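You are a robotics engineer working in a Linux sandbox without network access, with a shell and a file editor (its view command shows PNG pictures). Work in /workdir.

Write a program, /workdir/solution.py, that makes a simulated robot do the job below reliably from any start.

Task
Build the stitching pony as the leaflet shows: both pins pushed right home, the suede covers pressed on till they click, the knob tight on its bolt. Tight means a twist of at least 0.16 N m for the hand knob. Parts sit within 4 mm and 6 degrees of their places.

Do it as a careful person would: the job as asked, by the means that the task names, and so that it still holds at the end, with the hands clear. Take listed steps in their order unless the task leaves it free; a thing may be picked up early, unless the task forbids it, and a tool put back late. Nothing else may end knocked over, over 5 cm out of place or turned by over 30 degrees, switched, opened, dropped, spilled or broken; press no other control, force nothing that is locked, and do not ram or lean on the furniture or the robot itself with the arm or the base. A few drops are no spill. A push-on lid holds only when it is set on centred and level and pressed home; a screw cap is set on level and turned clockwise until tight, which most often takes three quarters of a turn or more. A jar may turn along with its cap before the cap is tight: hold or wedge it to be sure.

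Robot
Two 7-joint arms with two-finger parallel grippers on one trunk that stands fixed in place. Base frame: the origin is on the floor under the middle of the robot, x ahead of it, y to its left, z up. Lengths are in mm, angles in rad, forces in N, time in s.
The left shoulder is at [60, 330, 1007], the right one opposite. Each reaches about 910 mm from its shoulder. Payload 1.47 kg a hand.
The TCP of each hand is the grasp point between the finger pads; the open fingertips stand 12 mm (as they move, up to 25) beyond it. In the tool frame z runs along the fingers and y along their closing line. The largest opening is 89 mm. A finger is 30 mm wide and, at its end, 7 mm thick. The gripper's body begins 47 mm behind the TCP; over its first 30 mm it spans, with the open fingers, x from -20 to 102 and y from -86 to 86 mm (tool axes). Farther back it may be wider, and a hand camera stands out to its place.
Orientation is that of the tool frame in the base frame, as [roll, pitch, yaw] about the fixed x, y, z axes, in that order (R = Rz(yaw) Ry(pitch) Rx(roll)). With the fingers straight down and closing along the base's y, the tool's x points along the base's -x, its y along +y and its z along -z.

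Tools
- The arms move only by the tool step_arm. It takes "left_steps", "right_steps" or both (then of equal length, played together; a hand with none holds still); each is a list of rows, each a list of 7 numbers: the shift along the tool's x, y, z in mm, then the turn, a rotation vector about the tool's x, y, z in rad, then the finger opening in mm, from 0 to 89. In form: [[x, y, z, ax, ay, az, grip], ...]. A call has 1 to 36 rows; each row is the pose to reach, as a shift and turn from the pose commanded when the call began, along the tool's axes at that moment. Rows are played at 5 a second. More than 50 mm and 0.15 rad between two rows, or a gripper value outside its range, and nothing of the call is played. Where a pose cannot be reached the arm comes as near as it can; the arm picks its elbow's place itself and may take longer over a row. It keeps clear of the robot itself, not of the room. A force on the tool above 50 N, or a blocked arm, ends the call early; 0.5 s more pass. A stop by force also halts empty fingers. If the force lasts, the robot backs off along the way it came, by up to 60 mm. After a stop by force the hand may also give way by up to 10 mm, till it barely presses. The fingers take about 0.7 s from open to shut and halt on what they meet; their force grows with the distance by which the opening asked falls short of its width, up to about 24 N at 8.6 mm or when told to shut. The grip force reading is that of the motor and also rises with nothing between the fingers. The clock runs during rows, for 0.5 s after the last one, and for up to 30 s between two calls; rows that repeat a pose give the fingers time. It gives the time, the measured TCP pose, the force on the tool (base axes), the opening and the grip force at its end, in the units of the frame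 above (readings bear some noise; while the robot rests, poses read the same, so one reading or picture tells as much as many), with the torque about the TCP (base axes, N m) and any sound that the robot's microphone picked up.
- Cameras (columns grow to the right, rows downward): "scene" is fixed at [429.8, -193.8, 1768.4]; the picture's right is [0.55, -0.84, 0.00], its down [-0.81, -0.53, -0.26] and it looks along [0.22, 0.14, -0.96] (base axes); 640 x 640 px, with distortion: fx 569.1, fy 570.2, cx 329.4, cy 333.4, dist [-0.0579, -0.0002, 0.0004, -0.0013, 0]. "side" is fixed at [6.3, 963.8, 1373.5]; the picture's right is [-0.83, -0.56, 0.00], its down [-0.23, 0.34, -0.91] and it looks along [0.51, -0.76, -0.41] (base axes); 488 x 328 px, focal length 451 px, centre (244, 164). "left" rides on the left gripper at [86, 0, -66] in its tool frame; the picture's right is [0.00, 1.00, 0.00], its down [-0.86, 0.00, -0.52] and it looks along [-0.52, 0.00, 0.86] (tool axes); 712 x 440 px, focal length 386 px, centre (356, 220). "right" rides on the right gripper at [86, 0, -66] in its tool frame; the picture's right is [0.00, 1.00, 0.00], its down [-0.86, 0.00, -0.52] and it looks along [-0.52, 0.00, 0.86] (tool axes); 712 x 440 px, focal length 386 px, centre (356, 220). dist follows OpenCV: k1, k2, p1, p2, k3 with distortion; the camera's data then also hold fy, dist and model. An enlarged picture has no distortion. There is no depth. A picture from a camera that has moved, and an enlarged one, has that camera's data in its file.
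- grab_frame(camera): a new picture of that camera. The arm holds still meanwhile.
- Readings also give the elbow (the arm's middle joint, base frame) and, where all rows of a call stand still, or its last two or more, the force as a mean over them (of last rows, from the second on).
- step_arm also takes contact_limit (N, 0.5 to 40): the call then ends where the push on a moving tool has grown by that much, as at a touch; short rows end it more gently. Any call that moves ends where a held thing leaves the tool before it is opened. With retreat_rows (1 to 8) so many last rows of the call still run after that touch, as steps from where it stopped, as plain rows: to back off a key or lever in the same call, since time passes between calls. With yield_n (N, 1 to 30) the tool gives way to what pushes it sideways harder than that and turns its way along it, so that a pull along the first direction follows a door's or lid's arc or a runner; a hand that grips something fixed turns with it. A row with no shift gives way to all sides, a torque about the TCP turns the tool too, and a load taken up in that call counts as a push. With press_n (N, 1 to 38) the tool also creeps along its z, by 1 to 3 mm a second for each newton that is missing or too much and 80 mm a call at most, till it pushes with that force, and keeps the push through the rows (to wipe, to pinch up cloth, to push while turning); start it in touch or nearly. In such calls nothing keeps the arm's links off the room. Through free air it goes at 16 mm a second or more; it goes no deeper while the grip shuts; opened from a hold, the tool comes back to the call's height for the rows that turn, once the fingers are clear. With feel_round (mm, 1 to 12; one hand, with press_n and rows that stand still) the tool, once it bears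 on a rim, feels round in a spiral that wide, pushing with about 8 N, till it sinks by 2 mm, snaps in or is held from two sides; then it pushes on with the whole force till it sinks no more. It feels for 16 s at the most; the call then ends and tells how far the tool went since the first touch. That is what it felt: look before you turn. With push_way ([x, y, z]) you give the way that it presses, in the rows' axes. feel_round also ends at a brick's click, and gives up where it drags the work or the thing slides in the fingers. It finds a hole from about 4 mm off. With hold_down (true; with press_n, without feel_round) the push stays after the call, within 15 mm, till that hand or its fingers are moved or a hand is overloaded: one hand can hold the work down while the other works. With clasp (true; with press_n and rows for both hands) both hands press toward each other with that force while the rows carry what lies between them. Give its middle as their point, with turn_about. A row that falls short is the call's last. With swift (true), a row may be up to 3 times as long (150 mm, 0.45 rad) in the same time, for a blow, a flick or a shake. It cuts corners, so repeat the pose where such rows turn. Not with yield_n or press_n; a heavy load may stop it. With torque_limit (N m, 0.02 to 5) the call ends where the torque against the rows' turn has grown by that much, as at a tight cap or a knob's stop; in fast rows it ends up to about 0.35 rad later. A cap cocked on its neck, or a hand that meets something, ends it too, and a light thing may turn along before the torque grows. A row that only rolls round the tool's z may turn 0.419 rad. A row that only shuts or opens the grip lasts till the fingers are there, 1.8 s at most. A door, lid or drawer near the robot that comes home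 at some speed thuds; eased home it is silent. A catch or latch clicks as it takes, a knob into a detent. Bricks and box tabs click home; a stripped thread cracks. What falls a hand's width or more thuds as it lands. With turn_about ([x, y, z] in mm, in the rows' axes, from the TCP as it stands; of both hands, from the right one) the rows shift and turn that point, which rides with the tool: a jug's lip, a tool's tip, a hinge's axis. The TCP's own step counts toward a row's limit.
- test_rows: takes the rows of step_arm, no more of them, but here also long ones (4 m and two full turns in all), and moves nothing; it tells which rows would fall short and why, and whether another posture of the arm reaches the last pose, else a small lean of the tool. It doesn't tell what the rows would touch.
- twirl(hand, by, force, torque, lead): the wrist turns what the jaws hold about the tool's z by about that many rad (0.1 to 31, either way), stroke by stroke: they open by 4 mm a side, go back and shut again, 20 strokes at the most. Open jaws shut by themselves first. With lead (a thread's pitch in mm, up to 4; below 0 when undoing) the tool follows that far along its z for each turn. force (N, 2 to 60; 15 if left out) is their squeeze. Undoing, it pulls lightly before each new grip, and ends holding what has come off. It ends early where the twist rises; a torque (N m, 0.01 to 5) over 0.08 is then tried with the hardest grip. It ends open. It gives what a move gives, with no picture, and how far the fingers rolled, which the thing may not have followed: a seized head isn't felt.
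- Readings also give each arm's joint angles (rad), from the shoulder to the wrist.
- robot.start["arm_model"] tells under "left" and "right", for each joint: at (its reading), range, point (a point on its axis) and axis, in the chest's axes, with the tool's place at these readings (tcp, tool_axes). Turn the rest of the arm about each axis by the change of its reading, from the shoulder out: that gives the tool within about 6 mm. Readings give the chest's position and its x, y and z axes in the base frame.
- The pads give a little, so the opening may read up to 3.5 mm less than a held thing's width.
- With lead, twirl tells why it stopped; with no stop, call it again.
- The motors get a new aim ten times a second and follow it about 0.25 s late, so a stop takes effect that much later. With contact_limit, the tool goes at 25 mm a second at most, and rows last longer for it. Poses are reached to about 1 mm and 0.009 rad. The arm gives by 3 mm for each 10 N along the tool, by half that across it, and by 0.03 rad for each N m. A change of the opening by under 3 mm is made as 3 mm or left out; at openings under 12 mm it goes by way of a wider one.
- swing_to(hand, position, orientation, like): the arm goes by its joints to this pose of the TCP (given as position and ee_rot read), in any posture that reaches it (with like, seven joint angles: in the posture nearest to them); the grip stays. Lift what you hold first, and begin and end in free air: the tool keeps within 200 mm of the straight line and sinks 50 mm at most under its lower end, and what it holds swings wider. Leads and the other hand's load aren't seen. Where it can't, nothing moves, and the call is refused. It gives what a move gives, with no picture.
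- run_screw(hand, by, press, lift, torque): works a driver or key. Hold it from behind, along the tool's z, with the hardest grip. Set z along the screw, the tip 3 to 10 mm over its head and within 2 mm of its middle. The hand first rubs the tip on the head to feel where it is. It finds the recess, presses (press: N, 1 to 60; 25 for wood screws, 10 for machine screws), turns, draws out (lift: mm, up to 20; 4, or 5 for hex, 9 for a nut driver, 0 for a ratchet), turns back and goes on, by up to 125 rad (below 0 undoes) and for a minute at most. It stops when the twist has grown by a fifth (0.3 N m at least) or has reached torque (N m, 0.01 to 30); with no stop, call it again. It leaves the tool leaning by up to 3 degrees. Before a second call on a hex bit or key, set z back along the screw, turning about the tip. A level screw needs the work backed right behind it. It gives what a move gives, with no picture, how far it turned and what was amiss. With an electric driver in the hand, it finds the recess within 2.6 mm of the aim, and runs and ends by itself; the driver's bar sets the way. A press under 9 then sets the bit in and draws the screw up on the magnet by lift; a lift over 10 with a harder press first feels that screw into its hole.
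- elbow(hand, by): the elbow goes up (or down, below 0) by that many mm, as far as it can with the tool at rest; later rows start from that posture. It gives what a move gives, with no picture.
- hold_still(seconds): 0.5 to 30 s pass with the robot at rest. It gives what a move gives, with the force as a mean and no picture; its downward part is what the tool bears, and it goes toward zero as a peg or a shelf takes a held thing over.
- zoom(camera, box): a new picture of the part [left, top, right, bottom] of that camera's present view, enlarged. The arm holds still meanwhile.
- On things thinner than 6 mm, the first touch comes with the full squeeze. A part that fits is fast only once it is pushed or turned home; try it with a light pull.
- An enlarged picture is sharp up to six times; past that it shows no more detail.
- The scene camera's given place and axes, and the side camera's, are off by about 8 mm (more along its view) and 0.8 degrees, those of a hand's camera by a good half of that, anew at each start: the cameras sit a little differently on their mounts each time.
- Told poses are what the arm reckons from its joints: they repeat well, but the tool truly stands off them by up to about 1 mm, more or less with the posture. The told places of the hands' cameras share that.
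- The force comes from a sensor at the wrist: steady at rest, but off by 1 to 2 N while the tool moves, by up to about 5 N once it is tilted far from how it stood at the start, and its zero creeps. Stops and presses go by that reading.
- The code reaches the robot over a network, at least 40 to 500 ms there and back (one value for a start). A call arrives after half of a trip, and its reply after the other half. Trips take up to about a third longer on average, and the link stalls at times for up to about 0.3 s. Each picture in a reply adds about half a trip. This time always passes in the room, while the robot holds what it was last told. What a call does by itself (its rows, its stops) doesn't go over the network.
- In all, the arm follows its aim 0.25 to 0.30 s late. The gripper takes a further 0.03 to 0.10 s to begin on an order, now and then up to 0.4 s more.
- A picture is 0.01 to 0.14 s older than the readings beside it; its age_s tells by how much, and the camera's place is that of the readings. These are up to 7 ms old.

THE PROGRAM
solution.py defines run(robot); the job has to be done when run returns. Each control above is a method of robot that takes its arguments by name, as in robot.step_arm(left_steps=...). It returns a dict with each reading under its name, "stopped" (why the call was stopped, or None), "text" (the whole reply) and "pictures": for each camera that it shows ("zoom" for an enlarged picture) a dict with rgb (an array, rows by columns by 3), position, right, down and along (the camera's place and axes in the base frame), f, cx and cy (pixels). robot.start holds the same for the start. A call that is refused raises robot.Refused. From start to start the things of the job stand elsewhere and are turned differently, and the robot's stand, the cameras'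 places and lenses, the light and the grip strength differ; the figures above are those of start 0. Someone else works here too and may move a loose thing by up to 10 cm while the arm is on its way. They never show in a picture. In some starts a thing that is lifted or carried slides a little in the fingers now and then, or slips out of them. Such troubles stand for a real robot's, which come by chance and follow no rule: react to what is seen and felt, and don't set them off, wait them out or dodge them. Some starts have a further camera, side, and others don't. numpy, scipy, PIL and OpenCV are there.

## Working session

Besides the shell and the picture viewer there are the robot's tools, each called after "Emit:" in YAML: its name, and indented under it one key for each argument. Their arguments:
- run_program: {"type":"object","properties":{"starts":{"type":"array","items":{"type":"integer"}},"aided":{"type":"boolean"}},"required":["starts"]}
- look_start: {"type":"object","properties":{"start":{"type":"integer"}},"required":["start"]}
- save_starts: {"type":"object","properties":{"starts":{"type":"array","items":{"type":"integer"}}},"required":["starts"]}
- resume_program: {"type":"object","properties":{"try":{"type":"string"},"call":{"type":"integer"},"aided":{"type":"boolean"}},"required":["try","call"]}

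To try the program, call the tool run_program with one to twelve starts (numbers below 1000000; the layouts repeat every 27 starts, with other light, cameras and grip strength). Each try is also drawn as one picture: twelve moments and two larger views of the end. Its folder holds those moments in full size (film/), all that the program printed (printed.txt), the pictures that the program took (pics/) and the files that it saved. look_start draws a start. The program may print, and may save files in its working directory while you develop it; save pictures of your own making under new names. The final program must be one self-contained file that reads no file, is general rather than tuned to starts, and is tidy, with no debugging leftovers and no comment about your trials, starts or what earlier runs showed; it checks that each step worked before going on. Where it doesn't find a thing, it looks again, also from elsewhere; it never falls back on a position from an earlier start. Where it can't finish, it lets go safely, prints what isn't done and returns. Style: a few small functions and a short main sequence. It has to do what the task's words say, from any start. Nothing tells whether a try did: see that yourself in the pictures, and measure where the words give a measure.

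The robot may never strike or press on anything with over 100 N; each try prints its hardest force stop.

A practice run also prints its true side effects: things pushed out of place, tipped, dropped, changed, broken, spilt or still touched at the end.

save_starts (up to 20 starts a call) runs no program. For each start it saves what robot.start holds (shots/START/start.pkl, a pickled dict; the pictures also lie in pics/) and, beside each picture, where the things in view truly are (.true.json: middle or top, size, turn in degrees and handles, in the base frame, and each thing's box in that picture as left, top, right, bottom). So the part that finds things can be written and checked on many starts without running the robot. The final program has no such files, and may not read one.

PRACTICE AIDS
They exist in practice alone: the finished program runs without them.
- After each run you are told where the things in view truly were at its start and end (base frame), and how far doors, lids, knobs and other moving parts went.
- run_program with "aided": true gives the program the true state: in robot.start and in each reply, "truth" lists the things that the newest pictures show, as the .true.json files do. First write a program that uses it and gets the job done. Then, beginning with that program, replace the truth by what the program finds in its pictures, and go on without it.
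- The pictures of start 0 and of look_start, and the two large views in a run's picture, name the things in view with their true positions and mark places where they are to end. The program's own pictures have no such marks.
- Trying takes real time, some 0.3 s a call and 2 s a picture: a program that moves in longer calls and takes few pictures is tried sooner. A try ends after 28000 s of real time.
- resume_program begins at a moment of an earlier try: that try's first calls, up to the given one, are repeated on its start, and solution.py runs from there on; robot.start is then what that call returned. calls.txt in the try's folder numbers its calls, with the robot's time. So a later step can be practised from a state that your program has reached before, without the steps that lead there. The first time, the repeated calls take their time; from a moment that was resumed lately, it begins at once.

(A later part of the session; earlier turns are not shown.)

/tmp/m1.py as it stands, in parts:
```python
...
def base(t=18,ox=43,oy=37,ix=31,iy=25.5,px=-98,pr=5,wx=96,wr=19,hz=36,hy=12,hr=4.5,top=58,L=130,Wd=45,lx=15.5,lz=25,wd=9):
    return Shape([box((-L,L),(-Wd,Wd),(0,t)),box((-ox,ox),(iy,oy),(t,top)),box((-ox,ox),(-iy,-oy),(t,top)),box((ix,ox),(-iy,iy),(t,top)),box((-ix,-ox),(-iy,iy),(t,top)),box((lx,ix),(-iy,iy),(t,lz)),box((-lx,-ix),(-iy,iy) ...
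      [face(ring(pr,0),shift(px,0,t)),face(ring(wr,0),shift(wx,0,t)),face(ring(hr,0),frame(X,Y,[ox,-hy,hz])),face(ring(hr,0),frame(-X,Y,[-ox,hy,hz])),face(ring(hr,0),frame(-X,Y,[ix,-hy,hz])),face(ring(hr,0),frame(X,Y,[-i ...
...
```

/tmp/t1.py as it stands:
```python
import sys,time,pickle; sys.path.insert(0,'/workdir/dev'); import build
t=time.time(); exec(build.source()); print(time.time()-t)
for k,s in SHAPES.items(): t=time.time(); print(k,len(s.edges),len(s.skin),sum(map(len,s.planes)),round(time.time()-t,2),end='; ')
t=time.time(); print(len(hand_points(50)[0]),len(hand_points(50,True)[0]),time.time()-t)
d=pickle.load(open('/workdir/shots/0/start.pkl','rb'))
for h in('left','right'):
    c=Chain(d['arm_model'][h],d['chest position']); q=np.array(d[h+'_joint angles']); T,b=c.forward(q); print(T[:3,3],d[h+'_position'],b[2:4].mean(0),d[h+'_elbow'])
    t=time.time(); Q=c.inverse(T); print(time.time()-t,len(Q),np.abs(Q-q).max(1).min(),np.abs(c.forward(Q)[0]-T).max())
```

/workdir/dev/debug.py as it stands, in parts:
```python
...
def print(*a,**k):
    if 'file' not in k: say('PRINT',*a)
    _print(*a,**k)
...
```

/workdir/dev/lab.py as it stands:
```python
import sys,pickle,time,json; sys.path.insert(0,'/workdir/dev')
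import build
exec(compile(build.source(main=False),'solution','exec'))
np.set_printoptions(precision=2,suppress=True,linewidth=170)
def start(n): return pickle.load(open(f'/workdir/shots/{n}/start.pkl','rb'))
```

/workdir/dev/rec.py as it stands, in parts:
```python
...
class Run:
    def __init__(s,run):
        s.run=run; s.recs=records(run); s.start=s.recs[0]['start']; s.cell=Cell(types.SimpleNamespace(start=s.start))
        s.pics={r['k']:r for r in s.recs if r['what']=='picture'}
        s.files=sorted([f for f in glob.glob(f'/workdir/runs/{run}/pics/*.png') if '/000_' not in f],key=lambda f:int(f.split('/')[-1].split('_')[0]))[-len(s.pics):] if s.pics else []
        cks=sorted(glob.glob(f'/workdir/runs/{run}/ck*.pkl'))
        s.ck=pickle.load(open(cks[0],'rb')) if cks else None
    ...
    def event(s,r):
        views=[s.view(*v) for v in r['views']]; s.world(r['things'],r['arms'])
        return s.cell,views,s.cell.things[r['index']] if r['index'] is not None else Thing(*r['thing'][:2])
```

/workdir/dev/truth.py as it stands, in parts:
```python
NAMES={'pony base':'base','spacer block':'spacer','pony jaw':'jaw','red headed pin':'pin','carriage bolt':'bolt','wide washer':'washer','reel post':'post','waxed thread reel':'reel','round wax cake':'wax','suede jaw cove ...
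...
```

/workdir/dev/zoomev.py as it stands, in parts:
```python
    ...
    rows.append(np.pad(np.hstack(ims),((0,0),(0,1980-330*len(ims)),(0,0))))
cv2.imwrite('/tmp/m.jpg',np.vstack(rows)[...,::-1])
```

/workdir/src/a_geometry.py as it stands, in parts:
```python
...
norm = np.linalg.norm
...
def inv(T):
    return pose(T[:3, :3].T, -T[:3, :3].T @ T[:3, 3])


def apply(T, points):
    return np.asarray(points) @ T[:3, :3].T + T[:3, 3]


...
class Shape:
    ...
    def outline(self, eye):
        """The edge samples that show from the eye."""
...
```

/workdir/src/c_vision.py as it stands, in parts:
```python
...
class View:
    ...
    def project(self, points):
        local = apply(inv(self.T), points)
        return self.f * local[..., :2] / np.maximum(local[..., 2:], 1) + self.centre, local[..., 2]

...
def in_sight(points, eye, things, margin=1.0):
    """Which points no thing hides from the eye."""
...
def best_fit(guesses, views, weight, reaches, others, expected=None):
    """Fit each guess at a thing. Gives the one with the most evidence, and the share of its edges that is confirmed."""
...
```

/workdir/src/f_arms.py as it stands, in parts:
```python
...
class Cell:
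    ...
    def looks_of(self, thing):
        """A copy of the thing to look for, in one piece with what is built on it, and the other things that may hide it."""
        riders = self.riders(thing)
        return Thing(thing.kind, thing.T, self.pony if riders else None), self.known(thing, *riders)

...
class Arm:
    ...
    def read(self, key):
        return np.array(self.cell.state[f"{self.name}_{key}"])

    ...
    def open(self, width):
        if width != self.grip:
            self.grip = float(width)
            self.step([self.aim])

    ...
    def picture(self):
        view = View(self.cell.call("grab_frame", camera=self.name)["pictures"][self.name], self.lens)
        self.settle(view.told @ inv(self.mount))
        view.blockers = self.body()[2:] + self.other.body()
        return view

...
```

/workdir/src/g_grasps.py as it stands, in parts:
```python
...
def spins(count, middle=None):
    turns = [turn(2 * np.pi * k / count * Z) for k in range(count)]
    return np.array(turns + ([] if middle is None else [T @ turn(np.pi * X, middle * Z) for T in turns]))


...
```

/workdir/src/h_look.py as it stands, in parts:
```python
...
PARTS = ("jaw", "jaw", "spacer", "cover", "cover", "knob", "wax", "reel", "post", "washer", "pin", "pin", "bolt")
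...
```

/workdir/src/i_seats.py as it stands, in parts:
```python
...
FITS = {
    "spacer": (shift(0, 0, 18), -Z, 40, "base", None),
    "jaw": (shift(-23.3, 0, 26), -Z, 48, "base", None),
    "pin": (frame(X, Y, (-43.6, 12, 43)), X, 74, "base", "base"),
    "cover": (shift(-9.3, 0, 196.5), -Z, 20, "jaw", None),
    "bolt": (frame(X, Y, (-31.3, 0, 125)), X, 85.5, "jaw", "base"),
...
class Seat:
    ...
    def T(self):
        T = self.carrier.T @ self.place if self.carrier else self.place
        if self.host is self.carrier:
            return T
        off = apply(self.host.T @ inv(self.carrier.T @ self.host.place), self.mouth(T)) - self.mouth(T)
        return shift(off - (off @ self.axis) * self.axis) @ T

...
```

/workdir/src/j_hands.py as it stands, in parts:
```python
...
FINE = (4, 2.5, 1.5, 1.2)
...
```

```bash
cd /workdir/runs/039_start6; awk '$2>640 && $2<1000' calls.txt | awk '{printf "%s:%d:%s ", $1,$2,substr($4,1,2)} END{print ""}' | fold -w 220 | head -40; ls pics | grep png | sed -n '165,290p' | tr '\n' ' ' | sed 's/.png//g'; cat pics/$(ls pics | grep json | sed -n 200p)
```

```text
389:640:st 390:642:st 391:642:gr 392:642:gr 393:642:zo 394:645:sw 395:647:sw 396:649:sw 397:652:sw 398:654:sw 399:654:gr 400:657:sw 401:659:sw 402:659:gr 403:666:st 404:668:sw 405:670:sw 406:670:gr 407:671:st 408:673:st 
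409:675:st 410:677:st 411:678:sw 412:680:sw 413:682:sw 414:684:sw 415:685:sw 416:685:gr 417:685:gr 418:686:gr 419:686:zo 420:688:st 421:690:sw 422:692:sw 423:694:sw 424:697:sw 425:697:gr 426:698:st 427:700:st 428:702:st 
429:702:gr 430:702:gr 431:703:zo 432:705:st 433:712:st 434:717:st 435:719:st 436:719:gr 437:719:gr 438:719:zo 439:722:st 440:723:st 441:725:st 442:727:st 443:727:gr 444:728:gr 445:728:zo 446:733:sw 447:735:st 448:738:sw 
449:739:st 450:742:sw 451:742:gr 452:743:st 453:746:st 454:747:st 455:747:gr 456:748:gr 457:748:zo 458:750:st 459:757:st 460:759:st 461:760:st 462:761:st 463:763:st 464:763:gr 465:764:gr 466:764:zo 467:769:st 468:771:sw 
469:773:sw 470:776:st 471:778:sw 472:781:sw 473:781:gr 474:783:sw 475:785:sw 476:787:sw 477:787:gr 478:790:sw 479:791:gr 480:792:sw 481:792:gr 482:796:sw 483:798:sw 484:800:sw 485:801:st 486:803:sw 487:805:sw 488:807:sw 
489:807:gr 490:811:st 491:813:sw 492:815:sw 493:818:sw 494:820:sw 495:821:gr 496:823:sw 497:826:sw 498:827:sw 499:828:gr 500:830:sw 501:832:sw 502:832:zo 503:836:sw 504:836:gr 505:838:sw 506:838:gr 507:839:sw 508:839:gr 
509:842:sw 510:844:sw 511:846:sw 512:846:gr 513:849:sw 514:851:sw 515:851:gr 516:855:sw 517:857:sw 518:859:st 519:861:sw 520:863:st 521:866:sw 522:866:gr 523:867:st 524:869:st 525:871:st 526:871:gr 527:872:gr 528:872:zo 
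529:874:st 530:879:st 531:881:st 532:883:st 533:884:st 534:886:st 535:886:gr 536:886:gr 537:886:zo 538:891:st 539:894:sw 540:897:st 541:899:sw 542:901:sw 543:902:gr 544:905:sw 545:905:gr 546:907:sw 547:909:sw 548:909:gr 
549:912:sw 550:914:sw 551:914:gr 552:918:sw 553:920:sw 554:922:sw 555:924:sw 556:925:st 557:927:sw 558:927:gr 559:929:st 560:931:st 561:933:st 562:933:gr 563:933:gr 564:933:zo 565:936:st 566:941:st 567:943:st 568:944:st 
569:945:st 570:947:st 571:948:gr 572:948:gr 573:948:zo 574:953:st 575:956:sw 576:959:st 577:961:sw 578:964:sw 579:964:gr 580:967:sw 581:967:gr 582:969:sw 583:971:sw 584:971:gr 585:972:sw 586:972:gr 587:977:sw 588:979:sw 
589:981:sw 590:983:sw 591:984:st 592:986:sw 593:986:gr 594:988:st 595:990:st 596:992:st 597:992:gr 598:992:gr 599:992:zo 600:995:st 
215_zoom 219_left 222_left 228_left 238_right 239_left 240_right 241_zoom 245_left 246_right 247_zoom 251_left 252_right 253_zoom 258_left 262_left 265_left 277_right 278_left 279_right 280_zoom 286_right 291_left 292_right 293_zoom 297_left 298_right 299_zoom 305_left 306_right 307_zoom 312_right 314_right 317_right 328_left 329_right 330_left 331_zoom 339_left 343_right 344_left 345_zoom 351_right 352_left 357_right 358_left 365_left 367_left 375_right 388_left 389_right 390_left 391_zoom 394_right 395_left 396_zoom 401_right 402_left 403_zoom 407_left 410_left 413_left 424_right 425_left 426_right 427_zoom 431_left 432_right 433_zoom 437_left 438_right 439_zoom 445_left 448_left 453_left 463_right 464_left 465_right 466_zoom 472_right 476_left 477_right 478_zoom 484_left 485_right 486_zoom 491_left 492_right 493_zoom 499_right 503_left 504_right 505_zoom 513_left 514_right 515_zoom 522_right 526_right 529_right 531_right 539_left 545_right 549_right 552_zoom 555_right 557_right 559_right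 563_right 566_right 573_right 577_left 578_right 579_zoom 587_left 588_right 589_zoom 595_right 597_right 600_right 603_right 610_right 615_left 616_right 617_zoom 624_left 625_right {"position": [507.7, -398.4, 854.1], "right": [-0.8658, 0.0033, -0.5004], "down": [-0.2554, 0.8571, 0.4475], "along": [0.4303, 0.5152, -0.7412], "f": 386.4, "cx": 356.0, "cy": 220.0, "age_s": 0.084}
```

```bash
cd /workdir; cat > dev/pics.py <<'EOF'
"""python3 dev/pics.py RUN a b [width cols] : montage of the program's pictures between calls a and b -> /tmp/m.jpg"""
import sys,glob,cv2,numpy as np,re
run,a,b=sys.argv[1],int(sys.argv[2]),int(sys.argv[3]); W=int(sys.argv[4]) if len(sys.argv)>4 else 480; cols=int(sys.argv[5]) if len(sys.argv)>5 else 4
calls=[l.split() for l in open(f'/workdir/runs/{run}/calls.txt')]; calls=[c for c in calls if c[3] in('zoom','grab_frame')]
fs=sorted([f for f in glob.glob(f'/workdir/runs/{run}/pics/*.png') if not f.split('/')[-1].startswith('000')],key=lambda f:int(f.split('/')[-1].split('_')[0]))
print(len(calls),len(fs)); ims=[]
for c,f in zip(calls,fs):
    if a<=int(c[0])<=b:
        im=cv2.imread(f); im=(255*(im/255.)**0.75).astype(np.uint8); H=W*440//712; s=min(W/im.shape[1],H/im.shape[0]); im=cv2.resize(im,None,fx=s,fy=s,interpolation=cv2.INTER_AREA)
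        im=np.pad(im,((0,H+1-im.shape[0]),(0,W+1-im.shape[1]),(0,0))); cv2.putText(im,f'{c[0]} {c[1]}s {f.split("/")[-1][:-4]}',(4,16),0,.5,(0,255,255),1); ims.append(im)
ims+=[0*ims[0]]*(-len(ims)%cols); cv2.imwrite('/tmp/m.jpg',np.vstack([np.hstack(ims[k:k+cols]) for k in range(0,len(ims),cols)]))
EOF
python3 dev/pics.py 039_start6 429 467 560 3
```

```text
429 429
```

View /tmp/m.jpg

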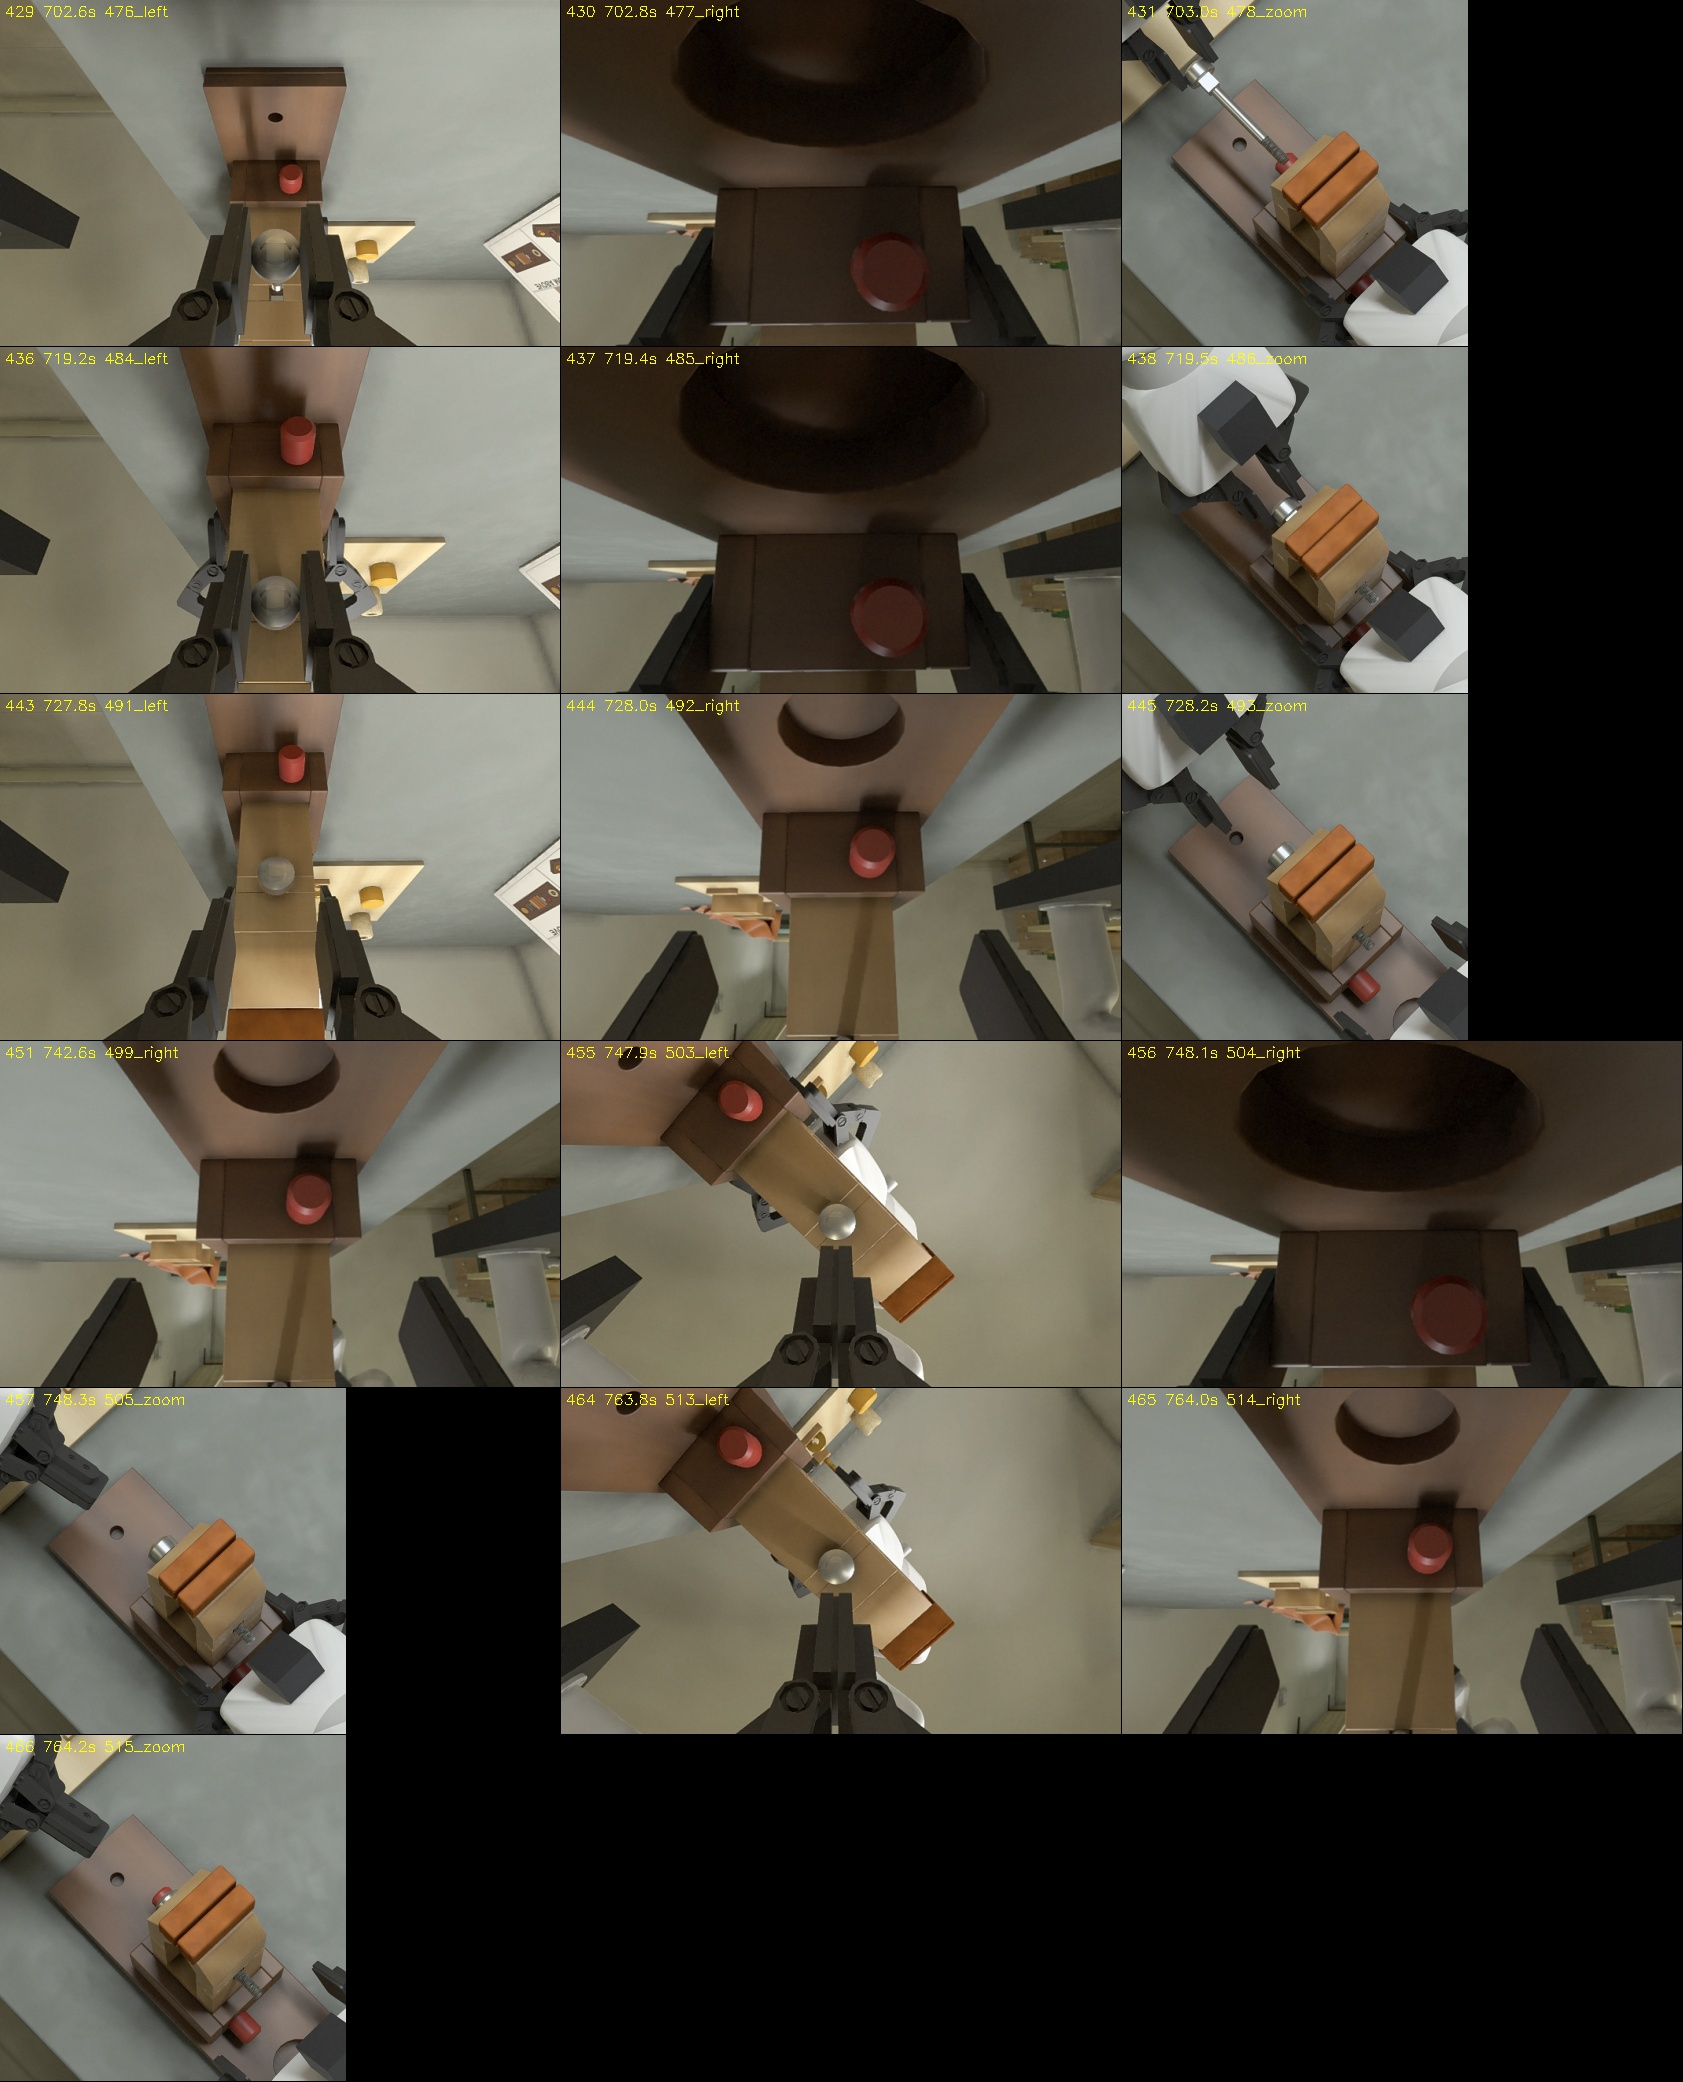

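```bash
cd /workdir; export OMP_NUM_THREADS=1 OPENBLAS_NUM_THREADS=1; cat dev/rec.py; grep -h "rest " runs/037_start*/log.txt | awk '{k=$5; a[k]=a[k]" "$7} END{for(k in a) print k":"a[k]}'; python3 dev/pics.py 039_start6 490 515 480 4
```

```text
exec(open('/workdir/dev/pics.py').read())
def records(run):
    out=[]
    with open(f'/workdir/runs/{run}/rec.pkl','rb') as f:
        while 1:
            try: out.append(pickle.load(f))
            except EOFError: return out
class Run:
    def __init__(s,run):
        s.run=run; s.recs=records(run); s.start=s.recs[0]['start']; s.cell=Cell(types.SimpleNamespace(start=s.start))
        s.pics={r['k']:r for r in s.recs if r['what']=='picture'}
        s.files=sorted([f for f in glob.glob(f'/workdir/runs/{run}/pics/*.png') if '/000_' not in f],key=lambda f:int(f.split('/')[-1].split('_')[0]))[-len(s.pics):] if s.pics else []
        cks=sorted(glob.glob(f'/workdir/runs/{run}/ck*.pkl'))
        s.ck=pickle.load(open(cks[0],'rb')) if cks else None
    def view(s,k,T,kind='lens'):
        r=s.pics[k]; c=s.cell; c.state.update(r['state'])
        for a in c.arms: a.T=a.reading()
        p=dict(r['pic'],rgb=cv2.imread(s.files[k-1])[...,::-1]); L=lens(); L.T,L.kind=T,kind
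        if r['cam']=='scene': v=View(p,L,c.left.body()+c.right.body()); L.grey=s.ck and s.ck['scene'][1]
        else:
            a=getattr(c,r['cam']); v=View(p,L); a.T=v.told@inv(a.mount); v.blockers=a.body()[2:]+a.other.body(); L.grey=s.ck and s.ck['arms'][a is c.right][1]
        v.rgb,v.cam=p['rgb'],r['cam']; return v
    def world(s,things,arms=()):
        c=s.cell; c.things=[]
        for k,T,p,su,f in things:
            if k=='clutter': continue
            t=Thing(k,T); t.place,t.sure,t.fast=p,su,f; c.things.append(t)
        c.base=c.loose('base')[0] if c.loose('base') else c.built('base')[0]
        for t in c.built(*RESTS)[:1]: c.add(t,t.place)
        for a,(T,hold,span,load) in zip(c.arms,arms): a.T,a.hold,a.span,a.load=T,hold,span,c.things[load] if load is not None else None
    def event(s,r):
        views=[s.view(*v) for v in r['views']]; s.world(r['things'],r['arms'])
        return s.cell,views,s.cell.things[r['index']] if r['index'] is not None else Thing(*r['thing'][:2])
spacer: 0.1 0.4 0.3 0.2 0.2 0.3 0.1 0.1
washer: 0.3 4.1 1.2 1.1 1.0 1.0 4.2 9.8 0.9
base: 0.6 0.7 0.3 1.9 -0.1 -0.1 0.1 0.1
jaw: 0.7 1.1 0.9 0.8 0.3 1.2 1.1 0.7 0.4 1.0 1.0 0.6 1.1 0.6 0.9 0.3 0.1
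wax: -0.4 -0.1 0.4 0.1 0.4 0.3 0.2
bolt: 1.2 -0.3 0.1 0.6 1.0 0.7 0.6 1.5 1.3 4.7 1.2 1.6 1.6 4.1 1.3
reel: -0.3 1.2 0.3 0.3 -0.3 -0.0 0.5
pin: 0.1 4.8 -0.4 -0.3 0.2 -0.1 -0.1 -0.1 -0.1 -0.2 -0.5 -0.2 -0.0 -0.2 -0.1 -0.1 0.1
knob: -2.3 -9.0 -2.3 -5.0 -7.5 0.1 -6.9 -0.1 -9.2 2.9 -5.0 -0.2 -7.5 -1.6 -5.0
post: 0.3 0.4 0.1 -0.3 -0.3 -0.0 -0.1
cover: -0.4 -0.3 -0.9 -0.3 0.4 2.9 -0.5 0.0 -0.5 -0.4 -0.4 0.3 -0.6 0.5 -0.1 2.5 -0.6 -0.6 -0.6 -0.5
429 429
```

View /tmp/m.jpg

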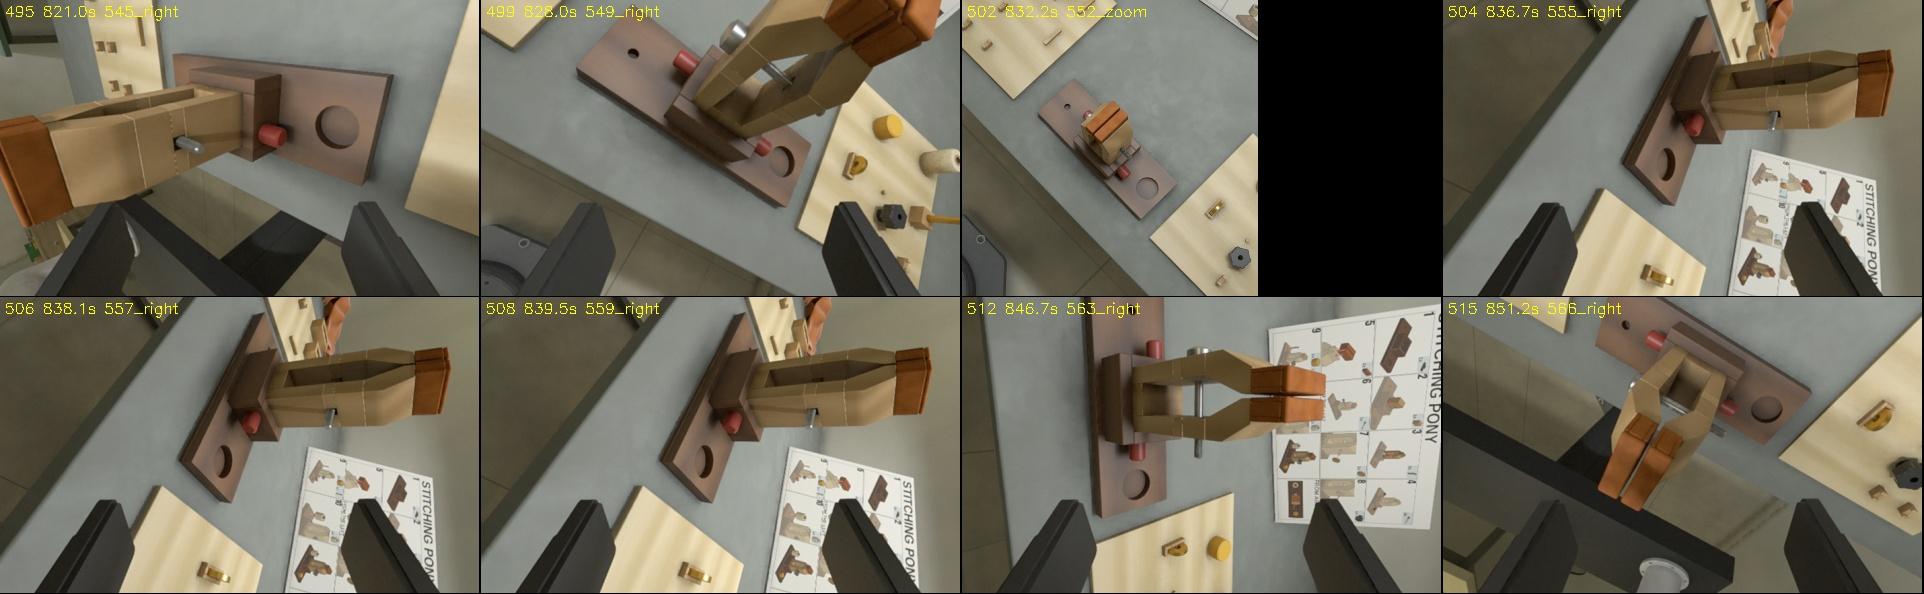

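```bash
cd /workdir; mv dev/pics.py dev/film.py; sed -i 's#dev/pics.py#dev/film.py#' dev/film.py; ls dev dev/old dev/__pycache__ 2>/dev/null; grep -l "pics.py" dev/* /tmp/*.py 2>/dev/null; cat dev/sv.py; cat dev/truth.py; cat dev/zoomev.py
```

```text
dev:
__pycache__
build.py
ck
core0.py
ctx.sh
debug.py
ed.py
exp.py
fake.py
film.py
fit0.py
hue.py
lab.py
mont.py
old
p1.py
p3.py
q1.py
rec.py
rel.py
s1.py
show.py
slid.py
sv.py
t1.py
truth.py
zoomev.py

dev/__pycache__:
core0.cpython-313.pyc

dev/old:
src_0800
src_1100
src_1230
src_shove
dev/rec.py
exec(open('/workdir/dev/lab.py').read()); exec(open('/workdir/dev/truth.py').read())
import glob,types
SURVEYS={int(f.split('start')[1].split('/')[0]):f for f in sorted(glob.glob('/workdir/runs/*/survey.pkl'))}
def load(n):
    d=pickle.load(open(SURVEYS[n],'rb')); cell=Cell(types.SimpleNamespace(start=dict(d['start'],pictures=start(n)['pictures']))); views=[]
    for x in d['data']:
        if x['tag']=='full': continue
        cell.state.update(x['state']); cell.left.T,cell.right.T=cell.left.reading(),cell.right.reading()
        if x['cam']=='scene': v=View(x['pic'],cell.scene.lens,cell.left.body()+cell.right.body())
        else:
            arm=getattr(cell,x['cam']); v=View(x['pic'],arm.lens,arm.body()[2:]+arm.other.body())
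        v.cam,v.tag,v.rgb=x['cam'],x['tag'],x['pic']['rgb']; views.append(v)
    return cell,views,d['truth']
def drawn(view,things,colour=(0,255,0),im=None):
    im=np.clip(255*(view.rgb/255.)**0.8,0,255).astype(np.uint8) if im is None else im
    for t in things:
        P=apply(t.T,t.shape.outline(apply(inv(t.T),view.eye))[:,:3]); P=P[in_sight(P,view.eye,[o for o in things if o is not t])]
        uv,z=view.project(P)
        for u in uv[(z>20)&view.covers(uv)]: cv2.circle(im,(int(u[0]*16),int(u[1]*16)),9,colour,-1,cv2.LINE_AA,4)
    return im
def mont(ims,cols,w=660,out='/tmp/m.png'):
    ims=[cv2.resize(i,(w,int(i.shape[0]*w/i.shape[1])),interpolation=cv2.INTER_AREA if i.shape[1]>w else cv2.INTER_CUBIC) for i in ims]; rows=[]
    for k in range(0,len(ims),cols):
        r=ims[k:k+cols]; h=max(i.shape[0] for i in r); rows.append(np.hstack([np.pad(i,((0,h-i.shape[0]),(0,0),(0,0))) for i in r]+[np.zeros((h,w*(cols-len(r)),3),np.uint8)]))
    cv2.imwrite(out,np.vstack(rows)[...,::-1])
NAMES={'pony base':'base','spacer block':'spacer','pony jaw':'jaw','red headed pin':'pin','carriage bolt':'bolt','wide washer':'washer','reel post':'post','waxed thread reel':'reel','round wax cake':'wax','suede jaw cover':'cover','hand knob':'knob','pony jaw board':'jaw board','jaw board':'jaw board','pony parts board':'parts board'}
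def from_truth(ts):
    out=[]
    for t in ts:
        k=NAMES.get(t['name'])
        if not k: continue
        sh=SHAPES[k]; c=np.array(t['centre']); R=turn(rad(t['yaw'])*Z)
        if t['tilt']>45:
            if k in('pin','bolt'): R=frame(X,Z)
            elif k=='washer': R=frame(Y,Z)
            elif k=='cover': R=frame(np.cross(Z,across(t['yaw'])) if 0 else X,Z)
        if 'board' in k: out.append(Thing(k,shift(c[0],c[1],740)@R)); continue
        out.append(Thing(k,shift(c)@R@shift(-sh.middle)))
    return out
exec(open('/workdir/dev/rec.py').read())
import sys
# zoomev.py RUN radius x,y,z(local point) n1 n2 ... : crops of 'load'/'recheck' events (after refit)
R=Run(sys.argv[1]); rad_=float(sys.argv[2]); pt=np.array(eval(sys.argv[3]),float); rows=[]
for n in map(int,sys.argv[4:]):
    r=[r for r in R.recs if r['what'] in ('load','recheck','find') and r['n']==n][-1]
    cell,views,t=R.event(r)
    if r['what']=='load': arm=getattr(cell,r['arm']); see_load(arm,views,types.SimpleNamespace(short=lambda t:0))
    if r['what']=='recheck':
        try: recheck(cell,t,views,r['weight'],*r['poses'])
        except Trouble as e: print(e)
    c=apply(t.T,pt); near=[t]+[x for x in cell.known(t) if x.kind not in ('wall','leaflet') and gap(c,[x],60,False)<40]
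    ims=[]
    for v in views: ims+=[crop(v,[],c,rad_,330),crop(v,near,c,rad_,330)]
    rows.append(np.pad(np.hstack(ims),((0,0),(0,1980-330*len(ims)),(0,0))))
cv2.imwrite('/tmp/m.jpg',np.vstack(rows)[...,::-1])
```

```bash
cd /workdir; cat dev/lab.py | head -40; grep -l "def crop" dev/* /tmp/*.py 2>/dev/null; cat dev/t1.py | head -20; cat dev/slid.py | head -30
```

```text
import sys,pickle,time,json; sys.path.insert(0,'/workdir/dev')
import build
exec(compile(build.source(main=False),'solution','exec'))
np.set_printoptions(precision=2,suppress=True,linewidth=170)
def start(n): return pickle.load(open(f'/workdir/shots/{n}/start.pkl','rb'))
/tmp/p4.py
import pickle,numpy as np,sys
np.set_printoptions(precision=2,suppress=True)
def recs(run):
    f=open(f'/workdir/runs/{run}/rec.pkl','rb'); R=[]
    while True:
        try: R.append(pickle.load(f))
        except EOFError: return R
run,a,b=sys.argv[1],int(sys.argv[2]),int(sys.argv[3])
for r in recs(run):
    if r['what']=='move' and a<=r['n']<=b:
        s=r['state']; rows=r['args'].get('right_steps') or r['args'].get('left_steps')
        print(r['n'],r['control'][:4],'L' if 'left_steps' in r['args'] else 'R',np.array(rows[-1]) if rows else '',{k:v for k,v in r['args'].items() if k.endswith(('limit','_n'))},'STOP' if r['stopped'] else '','R',s['right_position'],s['right_force'],'L',s['left_position'],s['left_force'])
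exec(open('/workdir/dev/rec.py').read())
import sys
np.set_printoptions(precision=1,suppress=True)
out=[]
for run in sys.argv[2:]:
    R=Run(run)
    for r in R.recs:
        if r['what']!='load': continue
        cell,views,thing=R.event(r); arm=getattr(cell,r['arm'])
        pads, others = (fingertip(arm.span) - 8) * Z, cell.known(thing)
        slips = [np.eye(4)] + [turn(s * angle * Y, pads) for s in SIDES for angle in (0.15, 0.35)]
        slips += [shift(6 * s * way) for s in SIDES for way in (X, Z)]
        skew = 0.003 if thing.kind in ("spacer", "jaw", "cover") else 0.03
        weight = trust((skew, 0.12, skew), (3, 0.5, 3), arm.T, apply(arm.T, pads) - thing.middle)
        kept = best_fit([thing.at(thing.T)], views, 20 * weight, FINE, others)
        slid = best_fit([thing.at(arm.T @ slip @ arm.hold) for slip in slips], views, weight, FINE, others, thing)
        ev=lambda t:[(confirmed(t,[v],others)[5:]-0.45).sum() for v in views]
        n=[len(confirmed(kept.thing,[v],others))-5 for v in views]
        tr=[t for t in r['truth'] if NAMES.get(t['name'])==thing.kind]
        if not tr: continue
        tr=min(tr,key=lambda t:norm(t['centre']-thing.middle))
        b=[t for t in r['truth'] if t['name']=='pony base']
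        out.append(dict(run=run,n=r['n'],kind=thing.kind,cams=[v.cam if v.cam=='scene' else 'own' if v.cam==arm.name else 'other' for v in views],N=n,d=np.subtract(ev(slid.thing),ev(kept.thing)),
            total=slid.evidence-kept.evidence,T0=thing.T,kept=kept.thing.T,slid=slid.thing.T,truth=tr,base=b and b[0],baseT=cell.base.T,tool=arm.T,shares=(kept.share,slid.share)))
pickle.dump(out,open(sys.argv[1],'wb'))
```

```bash
cd /workdir; cat > dev/pics.py <<'EOF'
exec(open('/workdir/dev/sv.py').read())
def crop(v,things,c,radius,size):
    (u,w),z=v.project(c); h=radius*v.f/max(z,20); s=size/2/h; M=np.array([[s,0,size/2-s*u],[0,s,size/2-s*w]])
    im=cv2.warpAffine(np.clip(255*(v.rgb/255.)**0.75,0,255).astype(np.uint8),M,(size,size),flags=cv2.INTER_CUBIC)
    for t,col in zip(things,((0,255,0),(0,200,255),(255,0,255),(255,255,0))*5):
        P=apply(t.T,t.shape.outline(apply(inv(t.T),v.eye))[:,:3])
        if not len(P): continue
        P=P[in_sight(P,v.eye,[o for o in things if o is not t]+v.blockers)]; uv,z=v.project(P)
        for p in uv[z>20]@M[:,:2].T+M[:,2]:
            if abs(p).max()<2000: cv2.circle(im,(int(p[0]*16),int(p[1]*16)),16,col,-1,cv2.LINE_AA,4)
    return im
EOF
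export OMP_NUM_THREADS=1 OPENBLAS_NUM_THREADS=1; cat > /tmp/ax.py <<'EOF'
exec(open('/workdir/dev/rec.py').read())
np.set_printoptions(precision=0,suppress=True,linewidth=250)
kinds=sys.argv[1].split(',')
for run in sys.argv[2:]:
    R=Run(run)
    for r in R.recs:
        if r['what']!='recheck' or r['thing'][0] not in kinds or not r['poses'] or len(r['poses'][0])<2: continue
        cell,views,t=R.event(r); kind=t.kind; place,way=FITS[kind][:2]
        home=min([cell.base.T@S@place for S in spins(PARTS.count(kind))],key=lambda T:norm((T-t.T)[:3,3])); axis=home[:3,2]*np.sign(way@place[:3,2])
        sh=lambda x:(apply(home,x.shape.middle)-x.middle)@axis
        tr={x['name']:np.array(x['centre']) for x in r['truth']}; tt=[np.array(x['centre']) for x in r['truth'] if NAMES.get(x['name'])==kind]
        true=((apply(home,t.shape.middle)-cell.base.middle)-(min(tt,key=lambda p:norm(p-t.middle))-tr['pony base']))@axis if tt and 'pony base' in tr else np.nan
        copy,others=cell.looks_of(t); ms=[best_fit([g],views,r['weight'],FINE,others) for g in [copy,*map(copy.at,r['poses'][0])]]
        b=max(ms,key=lambda m:m.evidence)
        print(run[-7:],r['n'],kind,'built' if t.place is not None else '',len(views),f'true {true:.1f} prior {sh(t):.1f} kept {sh(ms[0].thing):.1f} ev {ms[0].evidence:.0f} sh {ms[0].share:.2f} | best {sh(b.thing):.1f} ev {b.evidence:.0f}')
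EOF
python3 /tmp/ax.py bolt,washer 037_start{2,3,5,8,10,11,12,13}
```

```text
_start2 503 bolt  3 true 321.6 prior 320.1 kept 320.7 ev 185 sh 0.80 | best 320.7 ev 185
_start2 682 bolt  3 true 325.7 prior 323.5 kept 323.5 ev 177 sh 0.80 | best 324.4 ev 181
_start2 736 bolt  3 true 2.1 prior -4.1 kept -3.5 ev 4 sh 0.49 | best 1.4 ev 40
_start2 758 bolt  3 true 0.8 prior 1.7 kept 1.5 ev 36 sh 0.70 | best 1.5 ev 36
_start2 781 bolt built 2 true 0.9 prior 0.0 kept 0.2 ev 12 sh 0.59 | best 0.2 ev 12
_start2 803 bolt built 3 true 1.0 prior 0.0 kept 0.3 ev 52 sh 0.77 | best 0.3 ev 52
_start2 803 washer  3 true -0.1 prior -0.2 kept 0.2 ev 18 sh 0.69 | best 0.4 ev 30
_start2 829 bolt built 3 true 1.1 prior 0.0 kept 0.7 ev 58 sh 0.82 | best 0.7 ev 58
_start2 856 bolt built 3 true 1.8 prior 0.0 kept -0.1 ev 10 sh 0.60 | best -0.1 ev 10
_start2 943 bolt built 3 true 0.9 prior 0.0 kept -0.2 ev 12 sh 0.62 | best -0.2 ev 12
_start3 460 bolt  3 true 1.8 prior -3.6 kept -3.6 ev -7 sh 0.38 | best 4.8 ev 31
_start3 486 bolt  3 true 1.5 prior 4.1 kept 3.6 ev 33 sh 0.71 | best 0.7 ev 34
_start3 506 bolt built 2 true 1.9 prior 0.0 kept 0.8 ev 45 sh 0.80 | best 0.8 ev 45
_start3 529 bolt built 3 true 1.1 prior 0.0 kept 0.7 ev 67 sh 0.79 | best 0.7 ev 67
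_start3 529 washer  3 true -0.1 prior -2.0 kept -1.4 ev -3 sh 0.38 | best -0.0 ev 18
_start3 556 bolt built 3 true 1.2 prior 0.0 kept 1.1 ev 49 sh 0.80 | best 1.1 ev 49
_start3 583 bolt built 3 true -0.3 prior 0.0 kept 0.0 ev 13 sh 0.66 | best 4.0 ev 14
_start3 669 bolt built 3 true 0.1 prior 0.0 kept 0.1 ev 10 sh 0.63 | best 3.9 ev 12
_start5 430 bolt  3 true 1.8 prior -4.4 kept -4.4 ev -14 sh 0.33 | best 1.6 ev 39
_start5 452 bolt  3 true 1.2 prior 1.4 kept 1.3 ev 47 sh 0.77 | best 1.3 ev 47
_start5 474 bolt built 3 true 1.8 prior 0.0 kept 1.6 ev 66 sh 0.84 | best 1.6 ev 66
_start5 498 bolt built 3 true 0.1 prior 0.0 kept 1.0 ev 57 sh 0.76 | best 1.0 ev 57
_start5 498 washer  3 true -0.1 prior -0.8 kept -0.2 ev 3 sh 0.56 | best -0.2 ev 10
_start5 530 bolt built 3 true 0.0 prior 0.0 kept 1.1 ev 64 sh 0.86 | best 1.1 ev 64
_start5 558 bolt built 3 true 0.8 prior 0.0 kept 1.0 ev 26 sh 0.74 | best 1.0 ev 26
_start5 644 bolt built 3 true 1.1 prior 0.0 kept 0.7 ev 23 sh 0.70 | best 0.7 ev 23
_start8 451 bolt  3 true 5.2 prior 0.5 kept 0.8 ev -12 sh 0.35 | best 4.6 ev 38
_start8 473 bolt  3 true 1.7 prior 4.3 kept 4.2 ev 18 sh 0.60 | best 0.8 ev 33
_start8 495 bolt built 2 true 1.8 prior 0.0 kept 0.4 ev 18 sh 0.65 | best 0.4 ev 18
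_start8 517 bolt built 3 true 2.2 prior 0.0 kept 0.3 ev 39 sh 0.70 | best 3.7 ev 48
_start8 517 washer  3 true -0.2 prior -1.1 kept 0.4 ev 28 sh 0.81 | best 0.5 ev 28
_start8 555 bolt built 3 true 2.1 prior 0.0 kept 0.5 ev 13 sh 0.56 | best 3.4 ev 37
_start8 579 bolt built 3 true 0.9 prior 0.0 kept 0.8 ev 45 sh 0.73 | best 4.3 ev 48
_start8 579 washer  3 true 0.0 prior 0.9 kept 0.3 ev 33 sh 0.79 | best 5.5 ev 39
_start8 615 bolt built 3 true 1.7 prior 0.0 kept 1.3 ev 57 sh 0.78 | best 1.3 ev 57
_start8 638 bolt built 3 true -0.4 prior 0.0 kept 0.1 ev 51 sh 0.75 | best 0.1 ev 51
_start8 638 washer  3 true 0.4 prior 0.5 kept 0.6 ev 36 sh 0.82 | best 0.6 ev 38
_start8 665 bolt built 3 true -0.4 prior 0.0 kept 0.4 ev 55 sh 0.82 | best 0.4 ev 55
_start8 693 bolt built 3 true 1.1 prior 0.0 kept 0.1 ev 15 sh 0.69 | best 0.1 ev 15
_start8 783 bolt built 3 true 1.2 prior 0.0 kept 0.0 ev 11 sh 0.66 | best 4.0 ev 12
start10 573 bolt  3 true 329.3 prior 328.4 kept 327.9 ev 85 sh 0.62 | best 329.6 ev 119
start10 630 bolt  3 true 1.8 prior -1.8 kept -1.1 ev 26 sh 0.67 | best -0.1 ev 33
start10 656 bolt built 3 true 1.6 prior 0.0 kept 0.4 ev 39 sh 0.68 | best 2.6 ev 47
start10 678 bolt built 3 true 0.4 prior 0.0 kept 0.3 ev 53 sh 0.78 | best 0.3 ev 53
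start10 678 washer  3 true 0.2 prior -1.2 kept -0.6 ev 3 sh 0.50 | best -0.1 ev 19
start10 708 bolt built 3 true 0.3 prior 0.0 kept 0.5 ev 60 sh 0.81 | best 0.5 ev 60
start10 735 bolt built 3 true 1.6 prior 0.0 kept 0.1 ev 5 sh 0.53 | best 0.1 ev 5
start10 824 bolt built 3 true 1.4 prior 0.0 kept 0.0 ev 10 sh 0.62 | best 0.0 ev 10
start11 397 bolt  3 true 1.6 prior -5.0 kept -4.9 ev -9 sh 0.36 | best -0.2 ev 27
start11 424 bolt built 3 true 1.6 prior 0.0 kept 1.1 ev 76 sh 0.84 | best 1.1 ev 76
start11 447 bolt built 3 true 0.7 prior 0.0 kept 0.4 ev 30 sh 0.65 | best 3.3 ev 37
start11 447 washer  3 true 1.3 prior -1.0 kept -1.2 ev 3 sh 0.57 | best 1.3 ev 17
start11 494 bolt built 3 true 0.7 prior 0.0 kept 0.3 ev 35 sh 0.70 | best 4.3 ev 40
start11 522 bolt built 3 true 1.5 prior 0.0 kept -0.4 ev 12 sh 0.62 | best -0.4 ev 12
start11 609 bolt built 3 true 1.5 prior 0.0 kept -0.3 ev 10 sh 0.61 | best 3.9 ev 14
start11 658 bolt built 3 true 0.4 prior 0.0 kept 0.1 ev 14 sh 0.63 | best 0.1 ev 14
start12 430 bolt  3 true 2.4 prior -3.9 kept -3.6 ev 9 sh 0.56 | best 1.0 ev 27
start12 459 bolt built 3 true 2.2 prior 0.0 kept 1.3 ev 53 sh 0.76 | best 2.1 ev 64
start12 482 bolt built 3 true 0.6 prior 0.0 kept 0.6 ev 42 sh 0.70 | best 0.6 ev 42
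start12 482 washer  3 true 0.3 prior -4.5 kept -4.7 ev 4 sh 0.55 | best 0.0 ev 15
start12 508 bolt built 3 true 1.5 prior 0.0 kept 1.1 ev 37 sh 0.72 | best 2.2 ev 46
start12 573 bolt built 3 true 1.5 prior 0.0 kept 0.6 ev 8 sh 0.52 | best 2.5 ev 26
start12 660 bolt built 3 true 1.6 prior 0.0 kept 1.0 ev 19 sh 0.62 | best 2.6 ev 21
start13 440 bolt  3 true 0.9 prior -4.4 kept -4.2 ev -14 sh 0.33 | best 0.4 ev 36
start13 463 bolt built 2 true 0.8 prior 0.0 kept 0.3 ev 25 sh 0.69 | best 0.3 ev 25
```

```bash
cd /workdir; export OMP_NUM_THREADS=1 OPENBLAS_NUM_THREADS=1; python3 dev/zoomev.py 037_start3 26 0,0,0 460 486 529 583
```

```text
(no output)
```

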